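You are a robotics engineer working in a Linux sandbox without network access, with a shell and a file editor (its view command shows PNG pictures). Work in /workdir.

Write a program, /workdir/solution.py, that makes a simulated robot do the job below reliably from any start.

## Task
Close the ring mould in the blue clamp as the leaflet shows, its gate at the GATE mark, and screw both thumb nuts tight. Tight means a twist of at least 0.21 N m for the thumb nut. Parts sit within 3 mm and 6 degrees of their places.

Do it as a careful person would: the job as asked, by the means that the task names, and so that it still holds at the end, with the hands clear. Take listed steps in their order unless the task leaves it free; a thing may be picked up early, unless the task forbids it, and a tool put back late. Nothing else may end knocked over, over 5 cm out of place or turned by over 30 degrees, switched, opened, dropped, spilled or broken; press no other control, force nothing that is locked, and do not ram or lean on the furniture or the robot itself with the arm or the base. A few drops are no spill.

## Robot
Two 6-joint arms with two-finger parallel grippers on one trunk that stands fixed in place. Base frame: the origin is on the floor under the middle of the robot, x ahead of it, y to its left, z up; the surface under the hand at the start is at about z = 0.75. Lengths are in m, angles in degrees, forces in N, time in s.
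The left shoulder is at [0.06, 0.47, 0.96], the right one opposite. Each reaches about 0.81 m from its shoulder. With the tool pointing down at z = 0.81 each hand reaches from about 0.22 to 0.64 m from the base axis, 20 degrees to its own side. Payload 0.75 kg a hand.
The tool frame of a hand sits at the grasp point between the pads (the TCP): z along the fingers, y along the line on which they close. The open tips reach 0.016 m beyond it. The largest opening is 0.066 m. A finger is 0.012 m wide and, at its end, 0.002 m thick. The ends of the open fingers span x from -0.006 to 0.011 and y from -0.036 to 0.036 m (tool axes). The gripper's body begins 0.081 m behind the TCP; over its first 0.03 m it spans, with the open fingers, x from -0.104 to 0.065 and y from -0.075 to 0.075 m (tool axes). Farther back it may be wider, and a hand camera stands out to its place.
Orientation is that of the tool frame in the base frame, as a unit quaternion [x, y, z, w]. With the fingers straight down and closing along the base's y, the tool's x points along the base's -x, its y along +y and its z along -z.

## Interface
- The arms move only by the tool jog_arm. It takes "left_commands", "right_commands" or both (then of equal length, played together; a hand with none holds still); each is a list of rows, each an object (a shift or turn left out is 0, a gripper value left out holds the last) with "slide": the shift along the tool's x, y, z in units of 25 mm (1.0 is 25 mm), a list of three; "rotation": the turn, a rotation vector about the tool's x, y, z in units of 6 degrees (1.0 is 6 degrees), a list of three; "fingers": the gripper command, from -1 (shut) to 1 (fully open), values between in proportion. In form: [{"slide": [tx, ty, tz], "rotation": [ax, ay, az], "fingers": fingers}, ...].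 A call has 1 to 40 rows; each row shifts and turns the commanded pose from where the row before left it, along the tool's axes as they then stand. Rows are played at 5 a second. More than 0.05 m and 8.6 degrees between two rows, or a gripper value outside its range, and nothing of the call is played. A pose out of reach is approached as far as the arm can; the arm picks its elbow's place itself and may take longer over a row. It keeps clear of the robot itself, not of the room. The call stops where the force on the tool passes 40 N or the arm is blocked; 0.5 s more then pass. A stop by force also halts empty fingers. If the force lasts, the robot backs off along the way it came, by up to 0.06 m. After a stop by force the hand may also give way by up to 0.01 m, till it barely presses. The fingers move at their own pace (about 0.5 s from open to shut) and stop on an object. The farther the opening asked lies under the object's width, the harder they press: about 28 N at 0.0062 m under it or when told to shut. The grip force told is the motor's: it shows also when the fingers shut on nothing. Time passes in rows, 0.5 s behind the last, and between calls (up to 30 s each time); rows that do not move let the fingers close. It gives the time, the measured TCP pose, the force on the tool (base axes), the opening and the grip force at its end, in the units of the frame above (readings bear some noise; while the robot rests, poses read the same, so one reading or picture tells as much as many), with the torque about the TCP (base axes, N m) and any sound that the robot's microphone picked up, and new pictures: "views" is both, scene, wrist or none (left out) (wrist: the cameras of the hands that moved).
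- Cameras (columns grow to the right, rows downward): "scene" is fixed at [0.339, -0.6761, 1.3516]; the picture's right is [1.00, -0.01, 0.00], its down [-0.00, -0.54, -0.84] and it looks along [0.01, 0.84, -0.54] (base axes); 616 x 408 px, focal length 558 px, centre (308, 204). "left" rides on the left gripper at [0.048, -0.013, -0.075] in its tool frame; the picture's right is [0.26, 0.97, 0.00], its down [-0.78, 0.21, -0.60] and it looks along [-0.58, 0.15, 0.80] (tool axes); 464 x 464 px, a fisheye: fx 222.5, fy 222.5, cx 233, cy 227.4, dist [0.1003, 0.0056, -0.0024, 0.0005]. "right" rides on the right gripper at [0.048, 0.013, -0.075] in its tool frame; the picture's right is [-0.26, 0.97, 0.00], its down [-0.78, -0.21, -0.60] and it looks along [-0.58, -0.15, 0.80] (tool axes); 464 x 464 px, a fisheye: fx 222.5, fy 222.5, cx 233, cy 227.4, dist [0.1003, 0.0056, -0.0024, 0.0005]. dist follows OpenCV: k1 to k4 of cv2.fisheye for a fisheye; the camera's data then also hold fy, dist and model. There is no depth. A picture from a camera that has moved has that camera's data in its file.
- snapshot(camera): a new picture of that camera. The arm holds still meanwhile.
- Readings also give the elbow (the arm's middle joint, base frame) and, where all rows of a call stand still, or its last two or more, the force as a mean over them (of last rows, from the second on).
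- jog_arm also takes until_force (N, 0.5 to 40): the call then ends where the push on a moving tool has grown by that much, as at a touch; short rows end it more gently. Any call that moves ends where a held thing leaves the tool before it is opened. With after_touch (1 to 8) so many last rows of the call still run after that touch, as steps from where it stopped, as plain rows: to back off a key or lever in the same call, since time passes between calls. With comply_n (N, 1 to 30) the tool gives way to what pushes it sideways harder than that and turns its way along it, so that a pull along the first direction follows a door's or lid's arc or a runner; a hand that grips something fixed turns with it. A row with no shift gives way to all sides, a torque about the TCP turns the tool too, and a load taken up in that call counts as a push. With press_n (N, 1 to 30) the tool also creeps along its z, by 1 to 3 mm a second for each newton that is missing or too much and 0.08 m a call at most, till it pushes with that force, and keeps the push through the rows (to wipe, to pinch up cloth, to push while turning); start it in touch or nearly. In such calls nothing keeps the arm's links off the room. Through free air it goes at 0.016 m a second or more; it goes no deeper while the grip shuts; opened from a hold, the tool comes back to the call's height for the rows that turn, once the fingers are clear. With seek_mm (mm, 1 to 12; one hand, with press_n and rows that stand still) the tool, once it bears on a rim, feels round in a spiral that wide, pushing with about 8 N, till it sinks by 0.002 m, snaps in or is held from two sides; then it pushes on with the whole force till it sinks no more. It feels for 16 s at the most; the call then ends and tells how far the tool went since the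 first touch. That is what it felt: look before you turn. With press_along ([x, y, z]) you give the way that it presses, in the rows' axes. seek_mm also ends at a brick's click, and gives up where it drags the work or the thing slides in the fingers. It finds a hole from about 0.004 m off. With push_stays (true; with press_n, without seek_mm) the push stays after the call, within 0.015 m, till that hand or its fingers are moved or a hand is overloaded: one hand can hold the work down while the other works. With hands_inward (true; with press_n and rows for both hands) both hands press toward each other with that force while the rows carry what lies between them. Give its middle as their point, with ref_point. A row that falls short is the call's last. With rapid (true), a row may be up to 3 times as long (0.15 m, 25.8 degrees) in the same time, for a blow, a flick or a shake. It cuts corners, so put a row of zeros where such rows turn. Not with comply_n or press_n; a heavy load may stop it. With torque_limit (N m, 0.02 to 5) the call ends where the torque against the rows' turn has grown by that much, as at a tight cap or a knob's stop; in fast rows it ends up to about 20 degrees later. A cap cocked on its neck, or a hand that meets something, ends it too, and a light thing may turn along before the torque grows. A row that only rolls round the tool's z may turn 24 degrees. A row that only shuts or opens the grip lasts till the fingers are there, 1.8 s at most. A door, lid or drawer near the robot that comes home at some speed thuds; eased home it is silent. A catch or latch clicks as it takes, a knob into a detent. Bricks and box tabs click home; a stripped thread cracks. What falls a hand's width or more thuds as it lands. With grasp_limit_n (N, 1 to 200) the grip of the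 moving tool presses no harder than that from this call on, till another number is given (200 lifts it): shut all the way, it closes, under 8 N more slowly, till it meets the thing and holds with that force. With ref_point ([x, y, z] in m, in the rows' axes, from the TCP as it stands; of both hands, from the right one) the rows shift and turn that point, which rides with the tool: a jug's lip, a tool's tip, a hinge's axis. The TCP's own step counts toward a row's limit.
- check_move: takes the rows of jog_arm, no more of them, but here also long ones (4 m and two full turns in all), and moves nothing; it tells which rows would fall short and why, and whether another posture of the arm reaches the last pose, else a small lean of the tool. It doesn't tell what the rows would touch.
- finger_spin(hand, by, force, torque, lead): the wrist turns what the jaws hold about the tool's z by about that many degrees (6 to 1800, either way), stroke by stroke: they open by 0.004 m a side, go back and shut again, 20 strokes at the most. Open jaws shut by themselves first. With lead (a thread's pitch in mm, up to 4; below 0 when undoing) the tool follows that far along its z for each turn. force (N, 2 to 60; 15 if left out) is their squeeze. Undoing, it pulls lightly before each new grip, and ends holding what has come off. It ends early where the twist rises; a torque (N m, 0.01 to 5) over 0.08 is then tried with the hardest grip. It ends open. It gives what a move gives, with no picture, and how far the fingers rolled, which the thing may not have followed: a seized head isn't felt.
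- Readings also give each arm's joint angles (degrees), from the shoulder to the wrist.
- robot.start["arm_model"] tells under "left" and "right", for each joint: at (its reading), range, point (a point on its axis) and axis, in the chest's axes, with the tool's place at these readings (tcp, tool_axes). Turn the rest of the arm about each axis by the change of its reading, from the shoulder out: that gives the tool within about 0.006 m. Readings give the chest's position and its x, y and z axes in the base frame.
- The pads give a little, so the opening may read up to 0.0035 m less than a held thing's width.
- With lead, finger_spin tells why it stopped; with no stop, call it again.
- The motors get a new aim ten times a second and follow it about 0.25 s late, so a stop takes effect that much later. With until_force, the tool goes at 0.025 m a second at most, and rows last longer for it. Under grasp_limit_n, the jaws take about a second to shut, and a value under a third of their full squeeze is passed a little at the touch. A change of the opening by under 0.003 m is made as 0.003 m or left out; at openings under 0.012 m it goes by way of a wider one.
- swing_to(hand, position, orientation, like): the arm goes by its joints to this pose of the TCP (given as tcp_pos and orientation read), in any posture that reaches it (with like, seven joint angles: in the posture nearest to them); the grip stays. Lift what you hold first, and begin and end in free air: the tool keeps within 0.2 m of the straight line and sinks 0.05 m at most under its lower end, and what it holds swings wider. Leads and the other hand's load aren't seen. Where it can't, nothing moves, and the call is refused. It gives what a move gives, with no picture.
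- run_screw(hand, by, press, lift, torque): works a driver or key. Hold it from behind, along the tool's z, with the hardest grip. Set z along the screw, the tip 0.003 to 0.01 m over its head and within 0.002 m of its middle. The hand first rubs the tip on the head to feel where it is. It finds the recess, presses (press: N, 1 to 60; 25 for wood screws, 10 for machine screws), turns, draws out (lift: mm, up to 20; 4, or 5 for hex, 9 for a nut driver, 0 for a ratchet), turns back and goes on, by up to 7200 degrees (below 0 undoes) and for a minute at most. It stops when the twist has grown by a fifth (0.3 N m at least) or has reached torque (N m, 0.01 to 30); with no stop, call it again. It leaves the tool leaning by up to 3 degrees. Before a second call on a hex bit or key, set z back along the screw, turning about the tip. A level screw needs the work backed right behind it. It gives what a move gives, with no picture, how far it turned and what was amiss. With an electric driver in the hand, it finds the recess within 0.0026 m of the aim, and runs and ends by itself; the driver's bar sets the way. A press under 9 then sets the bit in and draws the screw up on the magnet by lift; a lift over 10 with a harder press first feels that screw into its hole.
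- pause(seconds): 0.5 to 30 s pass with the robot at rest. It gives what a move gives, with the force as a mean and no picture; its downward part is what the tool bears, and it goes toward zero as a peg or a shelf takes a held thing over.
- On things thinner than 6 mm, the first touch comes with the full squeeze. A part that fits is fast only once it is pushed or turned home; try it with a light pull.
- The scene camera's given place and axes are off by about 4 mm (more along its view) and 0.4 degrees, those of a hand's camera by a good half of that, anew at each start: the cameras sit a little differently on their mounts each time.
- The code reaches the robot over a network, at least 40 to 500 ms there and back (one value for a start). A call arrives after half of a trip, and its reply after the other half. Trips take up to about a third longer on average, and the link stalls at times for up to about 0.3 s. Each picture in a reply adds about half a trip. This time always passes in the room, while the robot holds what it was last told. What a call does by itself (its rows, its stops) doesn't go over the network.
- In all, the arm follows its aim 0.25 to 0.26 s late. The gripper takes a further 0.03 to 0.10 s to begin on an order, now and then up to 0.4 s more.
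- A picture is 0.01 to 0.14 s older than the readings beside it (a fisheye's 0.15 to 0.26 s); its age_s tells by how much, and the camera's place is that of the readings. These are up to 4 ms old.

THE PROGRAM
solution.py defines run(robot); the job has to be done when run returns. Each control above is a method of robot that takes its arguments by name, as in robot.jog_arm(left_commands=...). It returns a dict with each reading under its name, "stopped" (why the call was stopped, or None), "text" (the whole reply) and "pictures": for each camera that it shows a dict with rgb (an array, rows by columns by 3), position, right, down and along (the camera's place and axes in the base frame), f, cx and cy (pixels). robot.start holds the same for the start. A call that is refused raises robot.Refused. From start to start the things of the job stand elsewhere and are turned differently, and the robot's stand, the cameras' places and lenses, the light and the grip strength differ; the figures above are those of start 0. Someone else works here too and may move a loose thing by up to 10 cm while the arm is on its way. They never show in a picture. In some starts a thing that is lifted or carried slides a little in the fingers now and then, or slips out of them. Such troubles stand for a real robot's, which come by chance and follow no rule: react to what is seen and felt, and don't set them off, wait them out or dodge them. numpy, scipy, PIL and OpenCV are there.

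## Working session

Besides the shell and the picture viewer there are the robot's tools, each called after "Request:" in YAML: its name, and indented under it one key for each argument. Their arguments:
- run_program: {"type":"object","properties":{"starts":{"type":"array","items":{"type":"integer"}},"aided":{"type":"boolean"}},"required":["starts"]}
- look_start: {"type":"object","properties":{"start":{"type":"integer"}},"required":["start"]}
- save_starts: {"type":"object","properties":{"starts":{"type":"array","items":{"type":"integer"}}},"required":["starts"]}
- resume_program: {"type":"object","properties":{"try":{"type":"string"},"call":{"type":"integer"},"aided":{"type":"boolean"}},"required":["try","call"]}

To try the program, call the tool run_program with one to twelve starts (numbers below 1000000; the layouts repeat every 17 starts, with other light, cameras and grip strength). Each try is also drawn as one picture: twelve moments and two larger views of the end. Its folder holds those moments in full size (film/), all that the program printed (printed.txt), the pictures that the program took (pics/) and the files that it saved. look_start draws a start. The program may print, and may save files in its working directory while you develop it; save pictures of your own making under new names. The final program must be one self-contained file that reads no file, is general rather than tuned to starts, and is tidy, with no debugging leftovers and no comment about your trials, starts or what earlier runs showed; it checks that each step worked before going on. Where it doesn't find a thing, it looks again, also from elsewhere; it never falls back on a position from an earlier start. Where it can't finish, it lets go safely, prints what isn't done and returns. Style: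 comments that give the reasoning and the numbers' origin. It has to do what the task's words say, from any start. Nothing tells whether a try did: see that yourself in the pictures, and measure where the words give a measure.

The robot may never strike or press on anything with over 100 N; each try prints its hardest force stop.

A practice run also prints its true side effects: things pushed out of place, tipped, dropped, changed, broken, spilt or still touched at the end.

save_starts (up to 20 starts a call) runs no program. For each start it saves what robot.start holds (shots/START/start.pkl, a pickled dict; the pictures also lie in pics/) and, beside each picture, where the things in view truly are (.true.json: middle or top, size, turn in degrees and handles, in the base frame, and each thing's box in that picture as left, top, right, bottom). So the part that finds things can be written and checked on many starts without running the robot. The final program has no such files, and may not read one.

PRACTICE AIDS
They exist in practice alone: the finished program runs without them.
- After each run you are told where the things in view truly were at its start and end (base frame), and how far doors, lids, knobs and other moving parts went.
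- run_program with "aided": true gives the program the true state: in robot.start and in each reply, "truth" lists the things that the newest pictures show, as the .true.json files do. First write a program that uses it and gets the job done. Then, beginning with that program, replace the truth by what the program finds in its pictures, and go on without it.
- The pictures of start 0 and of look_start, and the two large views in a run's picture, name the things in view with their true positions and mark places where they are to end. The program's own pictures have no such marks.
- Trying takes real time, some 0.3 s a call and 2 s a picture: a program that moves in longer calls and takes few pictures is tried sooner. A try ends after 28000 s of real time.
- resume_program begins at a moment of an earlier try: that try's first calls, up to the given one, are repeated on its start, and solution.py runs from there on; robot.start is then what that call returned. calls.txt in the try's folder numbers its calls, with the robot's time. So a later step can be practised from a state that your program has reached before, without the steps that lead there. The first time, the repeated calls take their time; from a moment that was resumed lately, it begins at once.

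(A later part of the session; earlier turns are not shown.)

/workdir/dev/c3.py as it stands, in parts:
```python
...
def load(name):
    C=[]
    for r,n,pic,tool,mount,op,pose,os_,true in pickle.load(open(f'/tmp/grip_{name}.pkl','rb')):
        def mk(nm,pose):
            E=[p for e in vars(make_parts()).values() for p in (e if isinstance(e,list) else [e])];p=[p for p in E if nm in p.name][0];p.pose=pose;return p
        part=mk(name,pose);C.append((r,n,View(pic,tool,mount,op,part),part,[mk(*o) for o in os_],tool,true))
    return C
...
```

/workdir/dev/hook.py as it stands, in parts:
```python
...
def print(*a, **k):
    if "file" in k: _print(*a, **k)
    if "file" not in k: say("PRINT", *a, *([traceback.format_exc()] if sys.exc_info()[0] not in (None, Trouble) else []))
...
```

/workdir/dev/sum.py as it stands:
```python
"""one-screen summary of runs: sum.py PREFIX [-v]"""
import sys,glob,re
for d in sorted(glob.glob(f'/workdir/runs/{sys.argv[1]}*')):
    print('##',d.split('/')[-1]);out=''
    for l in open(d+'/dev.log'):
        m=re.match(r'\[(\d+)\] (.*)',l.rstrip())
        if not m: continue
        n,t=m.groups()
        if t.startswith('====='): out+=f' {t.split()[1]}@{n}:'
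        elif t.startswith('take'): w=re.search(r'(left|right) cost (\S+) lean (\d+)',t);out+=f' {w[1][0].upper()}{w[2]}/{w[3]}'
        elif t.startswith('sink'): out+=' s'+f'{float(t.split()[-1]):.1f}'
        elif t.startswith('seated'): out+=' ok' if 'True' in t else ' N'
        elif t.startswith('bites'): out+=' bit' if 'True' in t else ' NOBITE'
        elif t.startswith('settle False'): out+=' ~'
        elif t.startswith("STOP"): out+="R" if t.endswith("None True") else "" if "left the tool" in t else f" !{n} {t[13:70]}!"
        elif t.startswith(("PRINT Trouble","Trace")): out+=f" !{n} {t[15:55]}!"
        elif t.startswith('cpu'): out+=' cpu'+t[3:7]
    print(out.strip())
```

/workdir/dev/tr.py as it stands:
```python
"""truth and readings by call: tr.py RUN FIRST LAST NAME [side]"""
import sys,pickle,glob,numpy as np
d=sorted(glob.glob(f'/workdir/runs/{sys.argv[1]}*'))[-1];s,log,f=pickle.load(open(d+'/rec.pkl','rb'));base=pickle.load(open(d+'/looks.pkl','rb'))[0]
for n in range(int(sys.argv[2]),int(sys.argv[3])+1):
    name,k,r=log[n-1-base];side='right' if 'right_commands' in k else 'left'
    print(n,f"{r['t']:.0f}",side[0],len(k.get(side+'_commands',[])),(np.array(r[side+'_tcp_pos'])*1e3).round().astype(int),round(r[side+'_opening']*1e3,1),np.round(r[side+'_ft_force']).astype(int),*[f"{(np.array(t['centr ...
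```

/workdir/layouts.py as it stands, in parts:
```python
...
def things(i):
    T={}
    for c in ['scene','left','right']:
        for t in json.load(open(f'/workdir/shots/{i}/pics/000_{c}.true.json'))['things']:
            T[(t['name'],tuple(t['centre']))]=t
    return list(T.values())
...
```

Request:
run_program:
  starts: [45,46,47,48,49,50,51,52,53,54]
  aided: true

```text
start 45: the program ran to its end; ended at 1317 s after 827 calls; force stops 0; side effects: none; picture: runs/046_start45/film.png
truly, at the start (base frame, m): mould clamp middle [0.535, 0.164, 0.788], turned 125.0 degrees; pink mould half middle [0.345, 0.163, 0.758], turned -28.0 degrees; brass core middle [0.34, -0.068, 0.772], turned -89.0 degrees; yellow mould half middle [0.401, 0.363, 0.758], turned 39.0 degrees; pressure plate middle [0.573, -0.049, 0.766], turned -57.0 degrees; locating pin middle [0.335, 0.011, 0.766], turned -89.0 degrees; spacer middle [0.378, 0.002, 0.767], turned -89.0 degrees; locating pin middle [0.336, -0.029, 0.766], turned -89.0 degrees; spacer middle [0.379, -0.058, 0.767], turned -89.0 degrees; thumb nut middle [0.423, 0.003, 0.77], turned -89.0 degrees; thumb nut middle [0.424, -0.057, 0.77], turned -89.0 degrees; fittings board middle [0.381, -0.028, 0.756], turned -89.0 degrees; plate rest middle [0.573, -0.049, 0.756], turned -57.0 degrees
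truly, at the end (base frame, m): mould clamp middle [0.49, 0.203, 0.788], turned 110.0 degrees; pink mould half middle [0.489, 0.203, 0.772], turned 110.0 degrees; yellow mould half middle [0.49, 0.203, 0.788], turned 110.0 degrees; pressure plate middle [0.49, 0.204, 0.8], turned -70.0 degrees; spacer middle [0.471, 0.255, 0.809], turned -4.0 degrees; spacer middle [0.509, 0.152, 0.809], turned 105.0 degrees; thumb nut middle [0.508, 0.152, 0.822], turned 115.0 degrees; thumb nut middle [0.471, 0.255, 0.822], turned -102.0 degrees; ring case middle [0.405, 0.535, 0.769], turned -94.0 degrees; ring case middle [0.49, 0.535, 0.769], turned -89.0 degrees; counterweight middle [0.575, -0.481, 0.767], turned -90.0 degrees; pad middle [0.49, 0.575, 0.753], turned -90.0 degrees; ring case middle [0.575, 0.535, 0.769], turned -86.0 degrees; counterweight middle [0.575, -0.549, 0.767], turned -90.0 degrees; fittings board middle [0.381, -0.027, 0.756], turned -89.0 degrees; weight board middle [0.605, -0.515, 0.765], turned -90.0 degrees

start 46: the program ran to its end; ended at 1596 s after 920 calls; force stops 0; side effects: none; picture: runs/046_start46/film.png
truly, at the start (base frame, m): mould clamp middle [0.509, 0.056, 0.788], turned 42.0 degrees; pink mould half middle [0.523, 0.221, 0.758], turned -122.0 degrees; brass core middle [0.366, -0.183, 0.772], turned -93.0 degrees; yellow mould half middle [0.401, 0.251, 0.758], turned 87.0 degrees; pressure plate middle [0.544, -0.139, 0.766], turned -95.0 degrees; locating pin middle [0.368, -0.103, 0.766], turned -93.0 degrees; spacer middle [0.409, -0.116, 0.767], turned -93.0 degrees; locating pin middle [0.365, -0.143, 0.766], turned -93.0 degrees; spacer middle [0.406, -0.176, 0.767], turned -93.0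 degrees; thumb nut middle [0.454, -0.118, 0.77], turned -93.0 degrees; thumb nut middle [0.451, -0.178, 0.77], turned -93.0 degrees; fittings board middle [0.41, -0.146, 0.756], turned -93.0 degrees; plate rest middle [0.544, -0.139, 0.756], turned -95.0 degrees; mould leaflet middle [0.733, 0.157, 0.883], turned -96.0 degrees; ring case middle [0.355, 0.435, 0.769], turned -94.0 degrees
truly, at the end (base frame, m): mould clamp middle [0.421, 0.096, 0.788], turned 18.0 degrees; pink mould half middle [0.421, 0.095, 0.772], turned 17.0 degrees; yellow mould half middle [0.421, 0.095, 0.788], turned 17.0 degrees; pressure plate middle [0.421, 0.095, 0.8], turned 18.0 degrees; spacer middle [0.473, 0.113, 0.809], turned -54.0 degrees; thumb nut middle [0.474, 0.113, 0.822], turned -80.0 degrees; thumb nut middle [0.369, 0.079, 0.822], turned -100.0 degrees; ring case middle [0.355, 0.435, 0.769], turned -94.0 degrees; ring case middle [0.44, 0.435, 0.769], turned -89.0 degrees; ring case middle [0.355, 0.515, 0.769], turned -87.0 degrees; pad middle [0.44, 0.475, 0.753], turned -90.0 degrees; ring case middle [0.44, 0.515, 0.769], turned -85.0 degrees; fittings board middle [0.41, -0.145, 0.756], turned -94.0 degrees; ring case middle [0.525, 0.435, 0.769], turned -86.0 degrees; ring case middle [0.525, 0.515, 0.769], turned -93.0 degrees; plate rest middle [0.544, -0.139, 0.756], turned -95.0 degrees

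start 47: the program ran to its end; ended at 1241 s after 835 calls; force stops 0; side effects: none; picture: runs/046_start47/film.png
truly, at the start (base frame, m): mould clamp middle [0.523, 0.213, 0.788], turned -164.0 degrees; pink mould half middle [0.365, 0.198, 0.758], turned 116.0 degrees; brass core middle [0.347, -0.023, 0.772], turned -115.0 degrees; yellow mould half middle [0.556, 0.348, 0.758], turned 107.0 degrees; pressure plate middle [0.547, 0.054, 0.766], turned -91.0 degrees; locating pin middle [0.377, 0.052, 0.766], turned -115.0 degrees; spacer middle [0.411, 0.025, 0.767], turned -115.0 degrees; locating pin middle [0.361, 0.015, 0.766], turned -115.0 degrees; spacer middle [0.387, -0.03, 0.767], turned -115.0 degrees; thumb nut middle [0.452, 0.006, 0.77], turned -115.0 degrees; thumb nut middle [0.427, -0.048, 0.77], turned -115.0 degrees; fittings board middle [0.402, -0.004, 0.756], turned -115.0 degrees; plate rest middle [0.547, 0.054, 0.756], turned -91.0 degrees
truly, at the end (base frame, m): mould clamp middle [0.511, 0.226, 0.788], turned -155.0 degrees; pink mould half middle [0.512, 0.226, 0.772], turned -155.0 degrees; yellow mould half middle [0.512, 0.225, 0.788], turned -156.0 degrees; pressure plate middle [0.512, 0.226, 0.8], turned 25.0 degrees; spacer middle [0.561, 0.249, 0.809], turned -132.0 degrees; spacer middle [0.462, 0.203, 0.809], turned -76.0 degrees; thumb nut middle [0.461, 0.203, 0.822], turned -127.0 degrees; thumb nut middle [0.561, 0.249, 0.822], turned -113.0 degrees; counterweight middle [0.575, -0.481, 0.767], turned -90.0 degrees; pad middle [0.49, 0.575, 0.753], turned -90.0 degrees; counterweight middle [0.575, -0.549, 0.767], turned -90.0 degrees; ring case middle [0.575, 0.535, 0.769], turned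 -86.0 degrees; weight board middle [0.605, -0.515, 0.765], turned -90.0 degrees; fittings board middle [0.402, -0.004, 0.756], turned -115.0 degrees; counterweight middle [0.645, -0.549, 0.767], turned -90.0 degrees; plate rest middle [0.547, 0.054, 0.756], turned -91.0 degrees

start 48: the program ran to its end; ended at 1358 s after 811 calls; force stops 0; side effects: none; picture: runs/046_start48/film.png
truly, at the start (base frame, m): mould clamp middle [0.495, 0.152, 0.788], turned 156.0 degrees; pink mould half middle [0.314, 0.172, 0.758], turned 142.0 degrees; brass core middle [0.323, -0.073, 0.772], turned -79.0 degrees; yellow mould half middle [0.522, 0.305, 0.758], turned 156.0 degrees; pressure plate middle [0.526, -0.02, 0.766], turned -86.0 degrees; locating pin middle [0.306, 0.005, 0.766], turned -79.0 degrees; spacer middle [0.349, 0.003, 0.767], turned -79.0 degrees; locating pin middle [0.313, -0.035, 0.766], turned -79.0 degrees; spacer middle [0.36, -0.056, 0.767], turned -79.0 degrees; thumb nut middle [0.393, 0.011, 0.77], turned -79.0 degrees; thumb nut middle [0.404, -0.048, 0.77], turned -79.0 degrees; fittings board middle [0.357, -0.026, 0.756], turned -79.0 degrees; plate rest middle [0.526, -0.02, 0.756], turned -86.0 degrees; mould leaflet middle [0.748, 0.166, 0.883], turned -102.0 degrees; ring case middle [0.355, 0.535, 0.769], turned -94.0 degrees; ring case middle [0.44, 0.535, 0.769], turned -89.0 degrees
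truly, at the end (base frame, m): mould clamp middle [0.469, 0.175, 0.788], turned 163.0 degrees; pink mould half middle [0.469, 0.176, 0.772], turned 163.0 degrees; yellow mould half middle [0.469, 0.175, 0.788], turned 164.0 degrees; pressure plate middle [0.469, 0.175, 0.8], turned -16.0 degrees; spacer middle [0.521, 0.159, 0.809], turned -115.0 degrees; spacer middle [0.417, 0.191, 0.809], turned 114.0 degrees; thumb nut middle [0.522, 0.159, 0.822], turned -91.0 degrees; thumb nut middle [0.416, 0.191, 0.822], turned -125.0 degrees; ring case middle [0.355, 0.535, 0.769], turned -94.0 degrees; ring case middle [0.44, 0.535, 0.769], turned -89.0 degrees; counterweight middle [0.525, -0.481, 0.767], turned -90.0 degrees; ring case middle [0.355, 0.615, 0.769], turned -87.0 degrees; pad middle [0.44, 0.575, 0.753], turned -90.0 degrees; ring case middle [0.525, 0.535, 0.769], turned -86.0 degrees; counterweight middle [0.525, -0.549, 0.767], turned -90.0 degrees; ring case middle [0.44, 0.615, 0.769], turned -85.0 degrees

start 49: the program ran to its end; ended at 1323 s after 769 calls; force stops 0; side effects: none; picture: runs/046_start49/film.png
truly, at the start (base frame, m): mould clamp middle [0.393, 0.138, 0.788], turned 92.0 degrees; pink mould half middle [0.278, 0.189, 0.758], turned 166.0 degrees; brass core middle [0.349, -0.12, 0.772], turned -58.0 degrees; yellow mould half middle [0.501, 0.284, 0.758], turned -108.0 degrees; pressure plate middle [0.53, 0.024, 0.766], turned -110.0 degrees; locating pin middle [0.305, -0.054, 0.766], turned -58.0 degrees; spacer middle [0.346, -0.04, 0.767], turned -58.0 degrees; locating pin middle [0.326, -0.088, 0.766], turned -58.0 degrees; spacer middle [0.377, -0.091, 0.767], turned -58.0 degrees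; thumb nut middle [0.384, -0.016, 0.77], turned -58.0 degrees; thumb nut middle [0.416, -0.067, 0.77], turned -58.0 degrees; fittings board middle [0.364, -0.064, 0.756], turned -58.0 degrees; plate rest middle [0.53, 0.024, 0.756], turned -110.0 degrees; mould leaflet middle [0.709, 0.238, 0.883], turned -85.0 degrees
truly, at the end (base frame, m): mould clamp middle [0.384, 0.14, 0.788], turned 89.0 degrees; pink mould half middle [0.384, 0.14, 0.772], turned 89.0 degrees; yellow mould half middle [0.384, 0.139, 0.788], turned 89.0 degrees; pressure plate middle [0.384, 0.139, 0.8], turned 88.0 degrees; thumb nut middle [0.385, 0.195, 0.822], turned 61.0 degrees; thumb nut middle [0.383, 0.085, 0.822], turned -42.0 degrees; ring case middle [0.355, 0.535, 0.769], turned -94.0 degrees; ring case middle [0.44, 0.535, 0.769], turned -89.0 degrees; counterweight middle [0.525, -0.481, 0.767], turned -90.0 degrees; ring case middle [0.355, 0.615, 0.769], turned -87.0 degrees; pad middle [0.44, 0.575, 0.753], turned -90.0 degrees; ring case middle [0.525, 0.535, 0.769], turned -86.0 degrees; ring case middle [0.44, 0.615, 0.769], turned -85.0 degrees; fittings board middle [0.364, -0.063, 0.756], turned -58.0 degrees; counterweight middle [0.525, -0.549, 0.767], turned -90.0 degrees; weight board middle [0.555, -0.515, 0.765], turned -90.0 degrees

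start 50: the program ran to its end; ended at 1646 s after 930 calls; force stops 0; side effects: none; picture: runs/046_start50/film.png
truly, at the start (base frame, m): mould clamp middle [0.455, 0.105, 0.788], turned -58.0 degrees; pink mould half middle [0.284, 0.063, 0.758], turned 84.0 degrees; brass core middle [0.346, -0.136, 0.772], turned -80.0 degrees; yellow mould half middle [0.413, 0.263, 0.758], turned -149.0 degrees; pressure plate middle [0.516, -0.074, 0.766], turned -109.0 degrees; locating pin middle [0.329, -0.058, 0.766], turned -80.0 degrees; spacer middle [0.373, -0.061, 0.767], turned -80.0 degrees; locating pin middle [0.336, -0.097, 0.766], turned -80.0 degrees; spacer middle [0.383, -0.12, 0.767], turned -80.0 degrees; thumb nut middle [0.417, -0.053, 0.77], turned -80.0 degrees; thumb nut middle [0.427, -0.112, 0.77], turned -80.0 degrees; fittings board middle [0.381, -0.09, 0.756], turned -80.0 degrees; plate rest middle [0.516, -0.074, 0.756], turned -109.0 degrees; counterweight middle [0.525, -0.531, 0.767], turned -90.0 degrees
truly, at the end (base frame, m): mould clamp middle [0.437, 0.134, 0.788], turned -58.0 degrees; pink mould half middle [0.437, 0.134, 0.772], turned -58.0 degrees; yellow mould half middle [0.437, 0.134, 0.788], turned -58.0 degrees; pressure plate middle [0.436, 0.135, 0.8], turned -58.0 degrees; spacer middle [0.407, 0.181, 0.809], turned 148.0 degrees; spacer middle [0.466, 0.088, 0.809], turned -86.0 degrees; thumb nut middle [0.466, 0.088, 0.822], turned -78.0 degrees; thumb nut middle [0.408, 0.181, 0.822], turned -78.0 degrees; pad middle [0.44, 0.525, 0.753], turned -90.0 degrees; fittings board middle [0.381, -0.09, 0.756], turned -80.0 degrees; counterweight middle [0.525, -0.531, 0.767], turned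 -90.0 degrees; counterweight middle [0.525, -0.599, 0.767], turned -90.0 degrees; weight board middle [0.555, -0.565, 0.765], turned -90.0 degrees; plate rest middle [0.516, -0.074, 0.756], turned -109.0 degrees; stop rod middle [0.655, -0.53, 0.81], turned -90.0 degrees; counterweight middle [0.595, -0.599, 0.767], turned -90.0 degrees

start 51: the program ran to its end; ended at 1413 s after 824 calls; force stops 0; side effects: none; picture: runs/046_start51/film.png
truly, at the start (base frame, m): mould clamp middle [0.437, 0.118, 0.788], turned -166.0 degrees; pink mould half middle [0.29, 0.145, 0.758], turned 114.0 degrees; brass core middle [0.318, -0.118, 0.772], turned -104.0 degrees; yellow mould half middle [0.457, 0.238, 0.758], turned 83.0 degrees; pressure plate middle [0.493, -0.088, 0.766], turned -87.0 degrees; locating pin middle [0.334, -0.039, 0.766], turned -104.0 degrees; spacer middle [0.372, -0.059, 0.767], turned -104.0 degrees; locating pin middle [0.324, -0.078, 0.766], turned -104.0 degrees; spacer middle [0.358, -0.117, 0.767], turned -104.0 degrees; thumb nut middle [0.416, -0.07, 0.77], turned -104.0 degrees; thumb nut middle [0.402, -0.128, 0.77], turned -104.0 degrees; fittings board middle [0.368, -0.089, 0.756], turned -104.0 degrees; plate rest middle [0.493, -0.088, 0.756], turned -87.0 degrees; ring case middle [0.355, 0.485, 0.769], turned -94.0 degrees; ring case middle [0.44, 0.485, 0.769], turned -89.0 degrees
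truly, at the end (base frame, m): mould clamp middle [0.433, 0.127, 0.788], turned -165.0 degrees; pink mould half middle [0.433, 0.127, 0.772], turned -165.0 degrees; yellow mould half middle [0.433, 0.127, 0.788], turned -165.0 degrees; pressure plate middle [0.433, 0.127, 0.8], turned 15.0 degrees; spacer middle [0.486, 0.141, 0.809], turned -160.0 degrees; thumb nut middle [0.38, 0.113, 0.822], turned -90.0 degrees; thumb nut middle [0.486, 0.141, 0.822], turned -77.0 degrees; ring case middle [0.355, 0.485, 0.769], turned -94.0 degrees; ring case middle [0.44, 0.485, 0.769], turned -89.0 degrees; ring case middle [0.355, 0.565, 0.769], turned -87.0 degrees; pad middle [0.44, 0.525, 0.753], turned -90.0 degrees; ring case middle [0.44, 0.565, 0.769], turned -85.0 degrees; ring case middle [0.525, 0.485, 0.769], turned -86.0 degrees; fittings board middle [0.368, -0.089, 0.756], turned -104.0 degrees; counterweight middle [0.525, -0.531, 0.767], turned -90.0 degrees; ring case middle [0.525, 0.565, 0.769], turned -93.0 degrees

start 52: the program ran to its end; ended at 1621 s after 932 calls; force stops 0; side effects: none; picture: runs/046_start52/film.png
truly, at the start (base frame, m): mould clamp middle [0.422, 0.048, 0.788], turned 29.0 degrees; pink mould half middle [0.376, 0.201, 0.758], turned -106.0 degrees; brass core middle [0.298, -0.174, 0.772], turned -100.0 degrees; yellow mould half middle [0.29, 0.099, 0.758], turned -177.0 degrees; pressure plate middle [0.533, -0.133, 0.766], turned -96.0 degrees; locating pin middle [0.309, -0.094, 0.766], turned -100.0 degrees; spacer middle [0.348, -0.112, 0.767], turned -100.0 degrees; locating pin middle [0.302, -0.134, 0.766], turned -100.0 degrees; spacer middle [0.338, -0.171, 0.767], turned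 -100.0 degrees; thumb nut middle [0.393, -0.12, 0.77], turned -100.0 degrees; thumb nut middle [0.382, -0.179, 0.77], turned -100.0 degrees; fittings board middle [0.346, -0.142, 0.756], turned -100.0 degrees; plate rest middle [0.533, -0.133, 0.756], turned -96.0 degrees; ring case middle [0.355, 0.435, 0.769], turned -94.0 degrees; ring case middle [0.44, 0.435, 0.769], turned -89.0 degrees; mould leaflet middle [0.761, -0.008, 0.883], turned -76.0 degrees
truly, at the end (base frame, m): mould clamp middle [0.413, 0.061, 0.788], turned 40.0 degrees; pink mould half middle [0.413, 0.061, 0.772], turned 40.0 degrees; yellow mould half middle [0.413, 0.061, 0.788], turned 40.0 degrees; pressure plate middle [0.413, 0.06, 0.8], turned 40.0 degrees; spacer middle [0.37, 0.026, 0.809], turned -91.0 degrees; spacer middle [0.454, 0.096, 0.809], turned -41.0 degrees; thumb nut middle [0.37, 0.026, 0.822], turned -107.0 degrees; thumb nut middle [0.455, 0.096, 0.822], turned -86.0 degrees; ring case middle [0.355, 0.435, 0.769], turned -94.0 degrees; ring case middle [0.44, 0.435, 0.769], turned -89.0 degrees; ring case middle [0.355, 0.515, 0.769], turned -87.0 degrees; pad middle [0.44, 0.475, 0.753], turned -90.0 degrees; fittings board middle [0.346, -0.142, 0.756], turned -100.0 degrees; ring case middle [0.44, 0.515, 0.769], turned -85.0 degrees; ring case middle [0.525, 0.435, 0.769], turned -86.0 degrees; ring case middle [0.525, 0.515, 0.769], turned -93.0 degrees

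start 53: the program ran to its end; ended at 1451 s after 779 calls; force stops 0; side effects: none; picture: runs/046_start53/film.png
truly, at the start (base frame, m): mould clamp middle [0.481, 0.195, 0.788], turned -145.0 degrees; pink mould half middle [0.478, 0.355, 0.758], turned 161.0 degrees; brass core middle [0.361, -0.084, 0.772], turned -96.0 degrees; yellow mould half middle [0.325, 0.068, 0.758], turned -100.0 degrees; pressure plate middle [0.538, -0.012, 0.766], turned -78.0 degrees; locating pin middle [0.366, -0.004, 0.766], turned -96.0 degrees; spacer middle [0.407, -0.019, 0.767], turned -96.0 degrees; locating pin middle [0.362, -0.044, 0.766], turned -96.0 degrees; spacer middle [0.401, -0.078, 0.767], turned -96.0 degrees; thumb nut middle [0.452, -0.023, 0.77], turned -96.0 degrees; thumb nut middle [0.445, -0.083, 0.77], turned -96.0 degrees; fittings board middle [0.407, -0.049, 0.756], turned -96.0 degrees; plate rest middle [0.538, -0.012, 0.756], turned -78.0 degrees; mould leaflet middle [0.715, 0.076, 0.883], turned -86.0 degrees
truly, at the end (base frame, m): mould clamp middle [0.477, 0.199, 0.788], turned -146.0 degrees; pink mould half middle [0.478, 0.198, 0.772], turned -146.0 degrees; yellow mould half middle [0.478, 0.198, 0.788], turned -146.0 degrees; pressure plate middle [0.478, 0.199, 0.8], turned 34.0 degrees; thumb nut middle [0.523, 0.23, 0.822], turned -83.0 degrees; thumb nut middle [0.432, 0.168, 0.822], turned -77.0 degrees; ring case middle [0.355, 0.535, 0.769], turned -94.0 degrees; ring case middle [0.44, 0.535, 0.769], turned -89.0 degrees; counterweight middle [0.525, -0.481, 0.767], turned -90.0 degrees; ring case middle [0.355, 0.615, 0.769], turned -87.0 degrees; pad middle [0.44, 0.575, 0.753], turned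 -90.0 degrees; ring case middle [0.525, 0.535, 0.769], turned -86.0 degrees; counterweight middle [0.525, -0.549, 0.767], turned -90.0 degrees; ring case middle [0.44, 0.615, 0.769], turned -85.0 degrees; weight board middle [0.555, -0.515, 0.765], turned -90.0 degrees; fittings board middle [0.407, -0.048, 0.756], turned -96.0 degrees

start 54: the program ran to its end; ended at 1445 s after 798 calls; force stops 0; side effects: none; picture: runs/046_start54/film.png
truly, at the start (base frame, m): mould clamp middle [0.482, 0.16, 0.788], turned -83.0 degrees; pink mould half middle [0.389, 0.327, 0.758], turned 48.0 degrees; brass core middle [0.317, -0.113, 0.772], turned -80.0 degrees; yellow mould half middle [0.34, 0.19, 0.758], turned -97.0 degrees; pressure plate middle [0.504, -0.061, 0.766], turned -121.0 degrees; locating pin middle [0.301, -0.035, 0.766], turned -80.0 degrees; spacer middle [0.344, -0.037, 0.767], turned -80.0 degrees; locating pin middle [0.308, -0.074, 0.766], turned -80.0 degrees; spacer middle [0.354, -0.096, 0.767], turned -80.0 degrees; thumb nut middle [0.388, -0.03, 0.77], turned -80.0 degrees; thumb nut middle [0.398, -0.089, 0.77], turned -80.0 degrees; fittings board middle [0.352, -0.066, 0.756], turned -80.0 degrees; plate rest middle [0.504, -0.061, 0.756], turned -121.0 degrees; mould leaflet middle [0.73, 0.097, 0.883], turned -83.0 degrees; ring case middle [0.355, 0.535, 0.769], turned -94.0 degrees; ring case middle [0.44, 0.535, 0.769], turned -89.0 degrees
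truly, at the end (base frame, m): mould clamp middle [0.477, 0.162, 0.788], turned -85.0 degrees; pink mould half middle [0.477, 0.162, 0.772], turned -85.0 degrees; yellow mould half middle [0.477, 0.162, 0.788], turned -85.0 degrees; pressure plate middle [0.477, 0.162, 0.8], turned 95.0 degrees; spacer middle [0.482, 0.108, 0.809], turned -45.0 degrees; spacer middle [0.472, 0.217, 0.809], turned 151.0 degrees; thumb nut middle [0.472, 0.217, 0.822], turned 117.0 degrees; thumb nut middle [0.482, 0.107, 0.822], turned -21.0 degrees; ring case middle [0.355, 0.535, 0.769], turned -94.0 degrees; ring case middle [0.44, 0.535, 0.769], turned -89.0 degrees; counterweight middle [0.525, -0.481, 0.767], turned -90.0 degrees; ring case middle [0.355, 0.615, 0.769], turned -87.0 degrees; pad middle [0.44, 0.575, 0.753], turned -90.0 degrees; fittings board middle [0.352, -0.066, 0.756], turned -81.0 degrees; ring case middle [0.525, 0.535, 0.769], turned -86.0 degrees; counterweight middle [0.525, -0.549, 0.767], turned -90.0 degrees
```

```bash
cd /workdir; python3 dev/sum.py 046; cat runs/046*/printed.txt | head -20
```

```text
## 046_start45
0@0: 1@63: 2@83: L1.7/20 s0.5 ok 3@113: L1.0/0 s-0.6 ok 4@150: L0.8/0 s-1.5 ok 5@186: L1.5/9 s0.5 ok 6@216: L0.7/0 s0.1 ok 7@249: 8@249: L6.4/40 s0.0 ok 9@301: L3.8/10 s-3.4 !334 the spacer has pivoted in the fingers! s3.2 N L1.2/0 s-2.9 ok 10@407: L2.9/10 s-2.3 ok 11@443: L1.7/0 s-0.2 bit ok 12@487: R0.7/10 s0.4 L0.1/0 s-0.1 bit ok 13@563: 14@662: 15@811: ok ok cpu 98.
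## 046_start46
0@0: 1@58: 2@102: L2.7/10 s0.5 ok 3@134: L1.9/20 s-0.6 ok 4@173: L3.0/30 s0.2 ok 5@220: R1.0/0 s-1.7 L1.0/0 s0.5 ok 6@286: L0.7/0 s0.4 ok 7@320: 8@320: R3.1/10 s-1.4 L1.9/10 s-0.3 ok 9@400: L3.6/30 s6.5 s6.4 s-2.9 ok 10@445: R2.6/0 s-2.1 L1.3/0 s-2.7 ok 11@519: R0.2/0 s-1.2 L0.1/0 s1.5 bit ok 12@584: R0.2/0 s-1.2 L0.1/0 s1.0 bit ok 13@659: 14@754: 15@904: ok ok cpu 131
## 046_start47
0@0: 1@59: 2@79: L2.0/20 !85 the pink half isn't where it was seen! N L2.2/20 s0.7 ok 3@136: L0.5/0 s0.1 ok 4@175: L0.6/0 s-1.2 ok 5@214: L1.1/0 s0.3 ok 6@250: L0.9/0 s0.6 ok 7@290: 8@290: L3.5/30 s0.3 ok 9@331: L1.3/0 s-2.3 ok 10@372: L1.3/10 s-2.4 ok 11@418: R0.4/10 s-1.1 L0.1/0 s1.8 bit ok 12@489: L0.7/10 s0.1 L0.1/0 s1.3 bit ok 13@553: ~ 14@655: 15@819: ok ok cpu 76.
## 046_start48
0@0: 1@63: 2@84: L1.7/20 s0.8 ok 3@118: L0.6/0 s-1.1 ok 4@156: L0.6/1 s-0.3 ok 5@197: L1.2/10 s-0.8 ok 6@233: L0.8/0 !238 the yellow half isn't where it was seen! N L0.8/0 s0.1 ok 7@291: 8@291: L4.2/30 s14.7 s1.1 ok 9@338: L1.3/0 s-3.7 ok 10@384: L1.6/10 s-2.4 ok 11@421: L0.2/0 s1.0 bit ok 12@457: R0.3/0 s0.1 L0.1/0 s0.5 bit ok 13@522: 14@625: 15@795: ok ok cpu 94.
## 046_start49
0@0: 1@74: 2@74: L1.7/20 s0.6 ok 3@105: L1.5/10 s-0.5 ok 4@144: L0.9/10 s-0.9 ok 5@181: L2.5/20 s1.0 ok 6@219: L0.9/0 s-0.4 ok 7@252: 8@252: L5.6/30 s0.3 ok 9@296: L1.8/10 s6.4 s-2.3 ok 10@346: L2.8/20 s7.0 s7.0 s-2.3 ok 11@393: R0.2/0 s1.0 L0.1/0 !433 the thumb nut isn't where it was seen! N L0.1/0 s0.9 bit ok 12@480: L0.9/0 s1.1 bit ok 13@516: 14@605: 15@754: ok ok cpu 100
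## 046_start50
0@0: 1@59: 2@79: L1.7/20 s0.5 ok 3@115: L0.9/10 s-0.1 ok 4@156: L1.5/20 s-0.9 ok 5@196: L3.0/30 s0.2 ok 6@233: L0.7/0 s-0.2 ok 7@263: 8@263: R3.3/10 s-0.3 L2.0/10 s-0.3 ok 9@340: L1.8/10 s-2.6 !376 the spacer has pivoted in the fingers! s-0.3 N L1.2/0 s6.1 s-2.4 ok 10@449: L3.2/30 s24.4 s22.8 s-2.5 ok 11@507: R0.2/0 s0.2 L0.1/0 s5.5 s5.1 s1.3 bit ok 12@590: R0.2/0 s0.0 L0.1/0 s0.8 bit ok 13@655: 14@764: 15@914: ok ok cpu 98.
## 046_start51
0@0: 1@59: 2@59: L1.8/20 s0.7 ok 3@92: L0.9/10 s-0.7 ok 4@134: L1.2/10 s-1.4 ok 5@179: L2.1/20 s0.2 ok 6@214: L0.9/0 s-0.3 ok 7@252: 8@252: R3.4/0 s0.2 L2.2/10 s-0.3 ok 9@333: L2.5/10 s-3.9 ok 10@371: L3.4/20 s5.9 s5.9 s-2.4 ok 11@420: R0.3/0 s-0.1 L0.1/0 s0.5 bit ok 12@485: R0.3/0 s0.1 L0.1/0 s1.3 bit ok 13@548: 14@647: 15@808: ok ok cpu 92.
## 046_start52
0@0: 1@60: 2@87: L2.4/20 !91 the pink half isn't where it was seen! N L2.6/10 s0.6 ok 3@138: L1.6/20 s-0.9 ok 4@182: L2.0/20 s-1.3 ok 5@224: L3.3/30 s-0.4 ok 6@271: L0.9/0 s0.0 ok 7@306: 8@306: R3.3/10 !326 the pressure plate has left the fingers! N L2.1/14 s-0.2 ok 9@424: L3.0/20 s-2.1 ok 10@458: R2.7/0 s0.1 L1.3/0 s6.3 s-2.8 ok 11@532: R0.2/0 s0.8 L0.1/0 s0.8 bit ok 12@596: R0.3/0 s0.2 L0.1/0 s0.6 bit ok 13@663: 14@759: 15@916: ok ok cpu 181
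## 046_start53
0@0: 1@57: 2@57: L1.9/20 s0.6 ok 3@89: L0.7/0 s-1.9 ok 4@127: L1.0/10 s-2.1 ok 5@174: L1.9/20 s0.1 ok 6@213: L0.6/0 s-0.2 ok 7@251: 8@251: L4.2/30 s0.5 ok 9@299: L3.0/20 s6.4 s-2.8 ok 10@346: L2.1/10 s-2.5 ok 11@386: R0.5/10 s0.1 L0.1/0 s1.1 bit ok 12@454: R0.3/0 s0.1 L0.1/0 s1.1 bit ok 13@514: 14@608: 15@763: ok ok cpu 82.
## 046_start54
0@0: 1@63: 2@63: L2.6/10 s0.1 ok 3@101: L0.9/0 s-1.0 ok 4@141: L1.3/10 s-0.8 ok 5@177: L2.0/20 s0.3 ok 6@216: L0.7/0 s-0.1 ok 7@251: 8@251: R3.4/10 s0.5 L2.0/10 s-0.0 ok 9@334: L4.3/20 s6.4 s-2.8 ok 10@382: L3.3/10 s6.3 s6.4 s-2.6 ok 11@431: L2.3/0 s0.8 bit ok 12@467: R0.7/0 s0.7 L0.2/0 s1.8 bit ok 13@529: 14@633: 15@782: ok ok cpu 109
```

```bash
cd /workdir; grep -E "^\[(32[0-9]|33[0-9]|34[0-9]|35[0-5])\]" runs/046_start45/dev.log | grep -E "fit spacer|sink|fingers|PRINT" | cut -c1-130; python3 dev/tr.py 046_start45 324 338 spacer | cut -c1-130;  grep -E "^\[(36[0-9]|37[0-9]|38[0-9]|39[0-9])\]" runs/046_start50/dev.log | grep -E "fit spacer|sink|fingers|PRINT" | cut -c1-130; python3 dev/tr.py 046_start50 368 379 spacer | cut -c1-130
```

```text
[321]   fit spacer share 0.81 match 0.72 score 0.55 [-0.08 -0.01 -0.09 -0.43  1.17  0.02]
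[333] sink left -3.39
[334]   fit spacer share 0.79 match 0.69 score 0.51 [  0.83  -0.9    2.04   0.61 -15.67  -0.16]
[334] PRINT Trouble: the spacer has pivoted in the fingers
[338] fingers 36.0 -> 36.0
[348]   fit spacer share 0.85 match 0.74 score 0.50 [-1.11  0.76 -0.88 -0.39 14.56  0.09]
324 587 l 2 [520 157 840] 18.4 [ 1 -1  1] [377   3 767]y-89t0 [518 152 828]y-126t1 
325 588 l 2 [520 157 838] 18.4 [1 0 1] [377   3 767]y-89t0 [518 152 826]y-126t1 
326 589 l 2 [520 157 835] 18.4 [0 0 2] [377   3 767]y-89t0 [518 153 823]y-126t1 
327 590 l 2 [520 157 831] 18.4 [1 0 2] [377   3 767]y-89t0 [518 153 819]y-126t1 
328 591 l 2 [520 157 828] 18.4 [ 0 -1  2] [377   3 767]y-89t0 [518 153 816]y-126t1 
329 592 l 2 [520 157 826] 18.4 [0 0 2] [377   3 767]y-89t0 [518 153 814]y-126t1 
330 593 l 2 [520 157 823] 18.4 [0 0 1] [377   3 767]y-89t0 [519 152 811]y-126t1 
331 594 l 2 [520 157 821] 18.4 [ 1 -1  2] [377   3 767]y-89t0 [519 153 809]y-126t1 
332 595 l 2 [520 157 821] 18.4 [-7  4  2] [377   3 767]y-89t0 [519 152 808]y-126t1 
333 596 l 2 [520 157 818] 18.4 [ 3 -2 10] [377   3 767]y-89t0 [518 152 806]y-127t2 
334 597 l 1 [520 157 817] 18.3 [ 2 -1  9] [377   3 767]y-89t0 [518 153 805]y-127t2 
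335 598 l 1 [520 157 818] 18.3 [-1  0  3] [377   3 767]y-89t0 [518 153 806]y-127t2 
336 600 l 6 [519 158 862] 18.3 [-1  0 -2] [377   3 767]y-89t0 [517 153 850]y-127t2 
337 600 r 1 [ 297 -357  952] 26.0 [-1 -1  0] [377   3 767]y-89t0 [517 153 850]y-127t2 
338 602 r 2 [ 297 -357  950] 36.0 [-2 -1 -1] [377   3 767]y-89t0 [517 153 850]y-127t2 
[360]   fit spacer share 0.76 match 0.91 score 0.63 [ 0.09 -0.01  0.07  0.03 -0.25 -0.  ]
[375] sink left -2.62
[376]   fit spacer share 0.78 match 0.72 score 0.47 [  0.9   -0.68   0.97   0.23 -15.    -0.14]
[376] PRINT Trouble: the spacer has pivoted in the fingers
[389]   fit spacer share 0.74 match 0.91 score 0.65 [-0.52  0.73 -0.35 -0.25 10.71  0.19]
[399] sink left -0.29
368 724 l 2 [412 175 834] 18.6 [ 0 -1  1] [412 178 819]y86t2 [ 383 -120  767]y-80t0 
369 725 l 2 [412 175 834] 18.6 [-2  1  2] [412 178 818]y86t2 [ 383 -120  767]y-80t0 
370 726 l 2 [412 175 832] 18.6 [0 0 0] [412 178 816]y86t2 [ 383 -120  767]y-80t0 
371 727 l 2 [412 175 828] 18.6 [-1  2  1] [412 178 813]y86t2 [ 383 -120  767]y-80t0 
372 729 l 2 [412 175 825] 18.6 [1 0 1] [412 178 809]y86t2 [ 383 -120  767]y-80t0 
373 730 l 2 [412 175 824] 18.6 [-1  1  4] [412 178 808]y86t2 [ 383 -120  767]y-80t0 
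374 731 l 2 [412 175 823] 18.6 [0 2 4] [412 178 808]y86t2 [ 383 -120  767]y-80t0 
375 732 l 2 [412 175 822] 18.6 [0 0 8] [412 178 806]y87t2 [ 383 -120  767]y-80t0 
376 733 l 1 [412 175 821] 18.2 [1 0 8] [411 178 806]y87t4 [ 383 -120  767]y-80t0 
377 735 l 1 [412 176 821] 18.2 [-2  0  1] [411 179 805]y87t6 [ 383 -120  767]y-80t0 
378 737 l 6 [411 176 868] 18.2 [-1  0 -2] [411 179 853]y88t6 [ 383 -120  767]y-80t0 
379 738 r 1 [ 298 -350  952] 54.3 [-1  0  0] [411 179 853]y88t6 [ 383 -120  767]y-80t0 
```

```bash
cd /workdir; cat dev/evalplan.py | head -40; python3 - <<'EOF'
import glob,json,numpy as np
seen={}
for d in sorted(glob.glob('/workdir/shots/*')):
    s=int(d.split('/')[-1]);T={}
    for f in glob.glob(d+'/**/*.true.json',recursive=True):
        j=json.load(open(f));j=j if isinstance(j,list) else j.get('things',j)
        for t in j: T[t['name']]=t
    if s%17 not in seen: seen[s%17]=T
for k in sorted(seen):
    T=seen[k];print(k,*[f"{n[:5]}({T[n]['centre'][0]:.2f},{T[n]['centre'][1]:.2f},{T[n]['yaw']:.0f})" for n in ('mould clamp','pressure plate','fittings board','pink mould half','yellow mould half') if n in T])
EOF
```

```text
"""planner over all layouts, with true poses"""
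import sys,time;sys.path.insert(0,'/workdir/dev');sys.path.insert(0,'/workdir')
from rp import *
from layouts import things
from multiprocessing import Pool
def one(i):
    os.chdir('/tmp/rp');g=source('hook.py');g['say']=lambda *a:None;globals().update({k:g[k] for k in'frame MM Z DEG TABLE carry inv norm plan_move'.split()})
    class R:pass
    R.start=pickle.load(open(f'/workdir/shots/{i}/start.pkl','rb'));job=g['Job'](R);P=job.parts;used=[];t0=time.time()
    for p in job.everything:
        for t in g['truths']({'truth':things(i)},p):
            if t not in used:used.append(t);p.pose=g['true_pose'](t);p.floor=p.pose[2,3];break
    L=job.left;c=P.clamp;studs=carry(c.pose,[[x*MM,0,0] for x in(-55,55)]);far=norm((studs-L.shoulder)[:,:2],axis=1).max();out=[f'{i:2d} far {far:.3f}']
    if far>.57:
        d=(L.shoulder-c.pose[:3,3])*[1,1,0];c.pose=frame(d/norm(d)*(far-.57))@c.pose
    def places(part):
        ps=[frame([x,y,TABLE],Z*yaw) for x in np.arange(0.26,0.46,0.015) for y in np.arange(-0.1,0.2,0.015) for yaw in([0] if part.round else np.arange(0,360/part.turns,15)*DEG)]
        rim=np.unique(part.clouds[0]*[1,1,0],axis=0)
        ps=[q for q in ps if carry(q,rim)[:,0].min()>.255 and all(o.solids[0].outside(carry(inv(o.pose)@q,rim)).min()>.016 for o in job.around(part))]
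        ps=sorted(((max(norm(arm.shoulder-pose[:3,3]) for arm in(job.left,job.right))/.1,pose) for pose in ps),key=lambda e:e[0]);return [(ps[r][0]-ps[0][0],ps[r][1]) for r in np.unique(np.geomspace(1,len(ps),60).astype(int)-1)]
    job.free_places=places
    def take(plan,part):
        lean=np.degrees(np.arccos(-plan.tool[2,2]));out.append(f'{plan.arm.side[0]}{plan.cost:.1f}/{lean:.0f}');part.pose=plan.goal
    job.take=take;job.set_down=lambda *a:None
    for part,seat in[(P.pink,(0,0,14)),(P.pins[0],(-14,-25,20)),(P.pins[1],(14,-25,20)),(P.core,(0,12,20)),(P.yellow,(0,0,30)),(P.plate,(0,0,46)),(P.spacers[0],(55,0,54)),(P.spacers[1],(-55,0,54)),(P.nuts[0],(55,0,64)),(P.nuts[1],(-55,0,64))]:
        out.append('|');goal=c.pose@frame(np.array(seat)*MM)
        try:part.pose is None or job.fetch(part,goal)
        except g['Trouble'] as e:out.append('FAIL')
        part.pose=goal
    return ' '.join(out)+f'  {time.time()-t0:.0f}s'
if __name__=='__main__':
    with Pool(2) as pool:
        for r in pool.imap(one,[int(a) for a in sys.argv[1:]] or range(17)):print(r,flush=True)
0 mould(0.44,0.12,-166) press(0.49,-0.09,-87) fitti(0.37,-0.09,-104) pink (0.29,0.14,114) yello(0.46,0.24,83)
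1 mould(0.42,0.05,29) press(0.53,-0.13,-96) fitti(0.35,-0.14,-100) pink (0.38,0.20,-106) yello(0.29,0.10,-177)
2 mould(0.48,0.20,-145) press(0.54,-0.01,-78) fitti(0.41,-0.05,-96) pink (0.48,0.35,161) yello(0.33,0.07,-100)
3 mould(0.48,0.16,-83) press(0.50,-0.06,-121) fitti(0.35,-0.07,-80) pink (0.39,0.33,48) yello(0.34,0.19,-97)
4 mould(0.46,0.06,-119) press(0.50,-0.14,-67) fitti(0.29,-0.12,-102) pink (0.42,0.22,178) yello(0.31,0.10,-83)
5 mould(0.45,0.11,-33) press(0.45,-0.14,-88) fitti(0.31,-0.16,-85) pink (0.29,0.29,82) yello(0.42,0.29,145)
6 mould(0.44,0.22,132) press(0.52,-0.06,-96) fitti(0.36,-0.01,-108) pink (0.34,0.39,176) yello(0.52,0.37,55)
7 mould(0.44,0.13,-16) press(0.56,-0.05,-61) fitti(0.41,-0.06,-90) pink (0.48,0.36,-40) yello(0.58,0.10,101)
8 mould(0.41,0.04,-90) press(0.53,-0.15,-112) fitti(0.37,-0.14,-58) pink (0.31,0.22,-72) yello(0.47,0.21,23)
9 mould(0.52,0.05,-171) press(0.58,-0.17,-81) fitti(0.43,-0.15,-64) pink (0.32,0.03,166) yello(0.36,0.19,-82)
10 mould(0.46,0.10,-108) press(0.63,-0.08,-78) fitti(0.49,-0.13,-102) pink (0.46,0.26,-128) yello(0.62,0.12,-98)
11 mould(0.54,0.16,125) press(0.57,-0.05,-57) fitti(0.38,-0.03,-89) pink (0.34,0.16,-28) yello(0.40,0.36,39)
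12 mould(0.51,0.06,42) press(0.54,-0.14,-95) fitti(0.41,-0.15,-93) pink (0.52,0.22,-122) yello(0.40,0.25,87)
13 mould(0.52,0.21,-164) press(0.55,0.05,-91) fitti(0.40,-0.00,-115) pink (0.36,0.20,115) yello(0.56,0.35,107)
14 mould(0.49,0.15,156) press(0.53,-0.02,-86) fitti(0.36,-0.03,-79) pink (0.31,0.17,142) yello(0.52,0.30,156)
15 mould(0.39,0.14,92) press(0.53,0.02,-110) fitti(0.36,-0.06,-58) pink (0.28,0.19,166) yello(0.50,0.28,-108)
16 mould(0.46,0.10,-58) press(0.52,-0.07,-109) fitti(0.38,-0.09,-80) pink (0.28,0.06,84) yello(0.41,0.26,-149)
```

```bash
cd /workdir; cat layouts.py | head -20; python3 - <<'EOF'
import sys,glob,re,numpy as np,pickle
sys.path.insert(0,'/workdir')
from layouts import things
rows=[]
for i in range(17):
    T=things(i);by={}
    for t in T: by.setdefault(t['name'],[]).append(t)
    ref=None
    if 'pad' in by: ref=np.array(by['pad'][0]['centre'][:2])-[0.44,0.525]
    elif 'weight board' in by: ref=np.array(by['weight board'][0]['centre'][:2])-[0.555,-0.565]
    if ref is None: print(i,list(by));continue
    print(i,ref.round(3),*[f"{n[:5]}({by[n][0]['centre'][0]-ref[0]:.2f},{by[n][0]['centre'][1]-ref[1]:.2f})" for n in ('mould clamp','pressure plate','fittings board','pink mould half','yellow mould half','mould leaflet') if n in by])
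EOF
```

```text
import json, numpy as np
def things(i):
    T={}
    for c in ['scene','left','right']:
        for t in json.load(open(f'/workdir/shots/{i}/pics/000_{c}.true.json'))['things']:
            T[(t['name'],tuple(t['centre']))]=t
    return list(T.values())
if __name__=='__main__':
    L=np.array([0.06,0.47]);R=np.array([0.06,-0.47])
    for i in range(17):
        out=[]
        for t in things(i):
            c=np.array(t['centre'][:2]); a=np.radians(t['yaw']); u=np.array([np.cos(a),np.sin(a)])
            f=lambda c:f"{np.linalg.norm(c-L):.2f}/{np.linalg.norm(c-R):.2f}"
            n=t['name']
            if n=='mould clamp': out.append((0,f"clamp {f(c)} studs {f(c+.053*u)} {f(c-.053*u)}"))
            elif n.startswith('pink'): out.append((1,'pink '+f(c)))
            elif n.startswith('yellow'): out.append((2,'yel '+f(c)))
            elif n.startswith('locat'): out.append((3,'pin '+f(c)))
            elif n.startswith('brass'): out.append((4,'core '+f(c)))
0 ['mould clamp', 'pink mould half', 'brass core', 'yellow mould half', 'pressure plate', 'locating pin', 'spacer', 'thumb nut', 'fittings board', 'plate rest', 'mould leaflet', 'ring case']
1 ['mould clamp', 'pink mould half', 'brass core', 'yellow mould half', 'pressure plate', 'locating pin', 'spacer', 'thumb nut', 'fittings board', 'plate rest', 'ring case']
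2 ['mould clamp', 'pink mould half', 'brass core', 'yellow mould half', 'pressure plate', 'locating pin', 'spacer', 'thumb nut', 'fittings board', 'plate rest', 'mould leaflet', 'ring case']
3 ['mould clamp', 'pink mould half', 'brass core', 'yellow mould half', 'pressure plate', 'locating pin', 'spacer', 'thumb nut', 'fittings board', 'plate rest', 'mould leaflet']
4 ['mould clamp', 'pink mould half', 'brass core', 'yellow mould half', 'pressure plate', 'locating pin', 'spacer', 'thumb nut', 'fittings board', 'plate rest', 'mould leaflet', 'counterweight', 'stop rod']
5 ['mould clamp', 'pink mould half', 'brass core', 'yellow mould half', 'pressure plate', 'locating pin', 'spacer', 'thumb nut', 'plate rest', 'fittings board', 'mould leaflet', 'ring case']
6 ['mould clamp', 'pink mould half', 'brass core', 'yellow mould half', 'pressure plate', 'locating pin', 'spacer', 'thumb nut', 'fittings board', 'plate rest', 'ring case']
7 ['mould clamp', 'pink mould half', 'brass core', 'yellow mould half', 'pressure plate', 'locating pin', 'spacer', 'thumb nut', 'fittings board', 'plate rest', 'ring case', 'counterweight']
8 ['mould clamp', 'pink mould half', 'brass core', 'yellow mould half', 'pressure plate', 'locating pin', 'spacer', 'thumb nut', 'fittings board', 'plate rest', 'mould leaflet']
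9 ['mould clamp', 'pink mould half', 'brass core', 'yellow mould half', 'pressure plate', 'locating pin', 'spacer', 'thumb nut', 'fittings board', 'plate rest']
10 ['mould clamp', 'pink mould half', 'brass core', 'yellow mould half', 'pressure plate', 'locating pin', 'spacer', 'thumb nut', 'fittings board', 'plate rest']
11 ['mould clamp', 'pink mould half', 'brass core', 'yellow mould half', 'pressure plate', 'locating pin', 'spacer', 'thumb nut', 'fittings board', 'plate rest', 'mould leaflet', 'ring case']
12 ['mould clamp', 'pink mould half', 'brass core', 'yellow mould half', 'pressure plate', 'locating pin', 'spacer', 'thumb nut', 'fittings board', 'plate rest']
13 ['mould clamp', 'pink mould half', 'brass core', 'yellow mould half', 'pressure plate', 'locating pin', 'spacer', 'thumb nut', 'fittings board', 'plate rest', 'ring case']
14 ['mould clamp', 'pink mould half', 'brass core', 'yellow mould half', 'pressure plate', 'locating pin', 'spacer', 'thumb nut', 'fittings board', 'plate rest', 'mould leaflet']
15 ['mould clamp', 'pink mould half', 'brass core', 'yellow mould half', 'pressure plate', 'locating pin', 'spacer', 'thumb nut', 'fittings board', 'plate rest', 'mould leaflet']
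16 ['mould clamp', 'pink mould half', 'brass core', 'yellow mould half', 'pressure plate', 'locating pin', 'spacer', 'thumb nut', 'fittings board', 'plate rest', 'mould leaflet', 'ring case']
```

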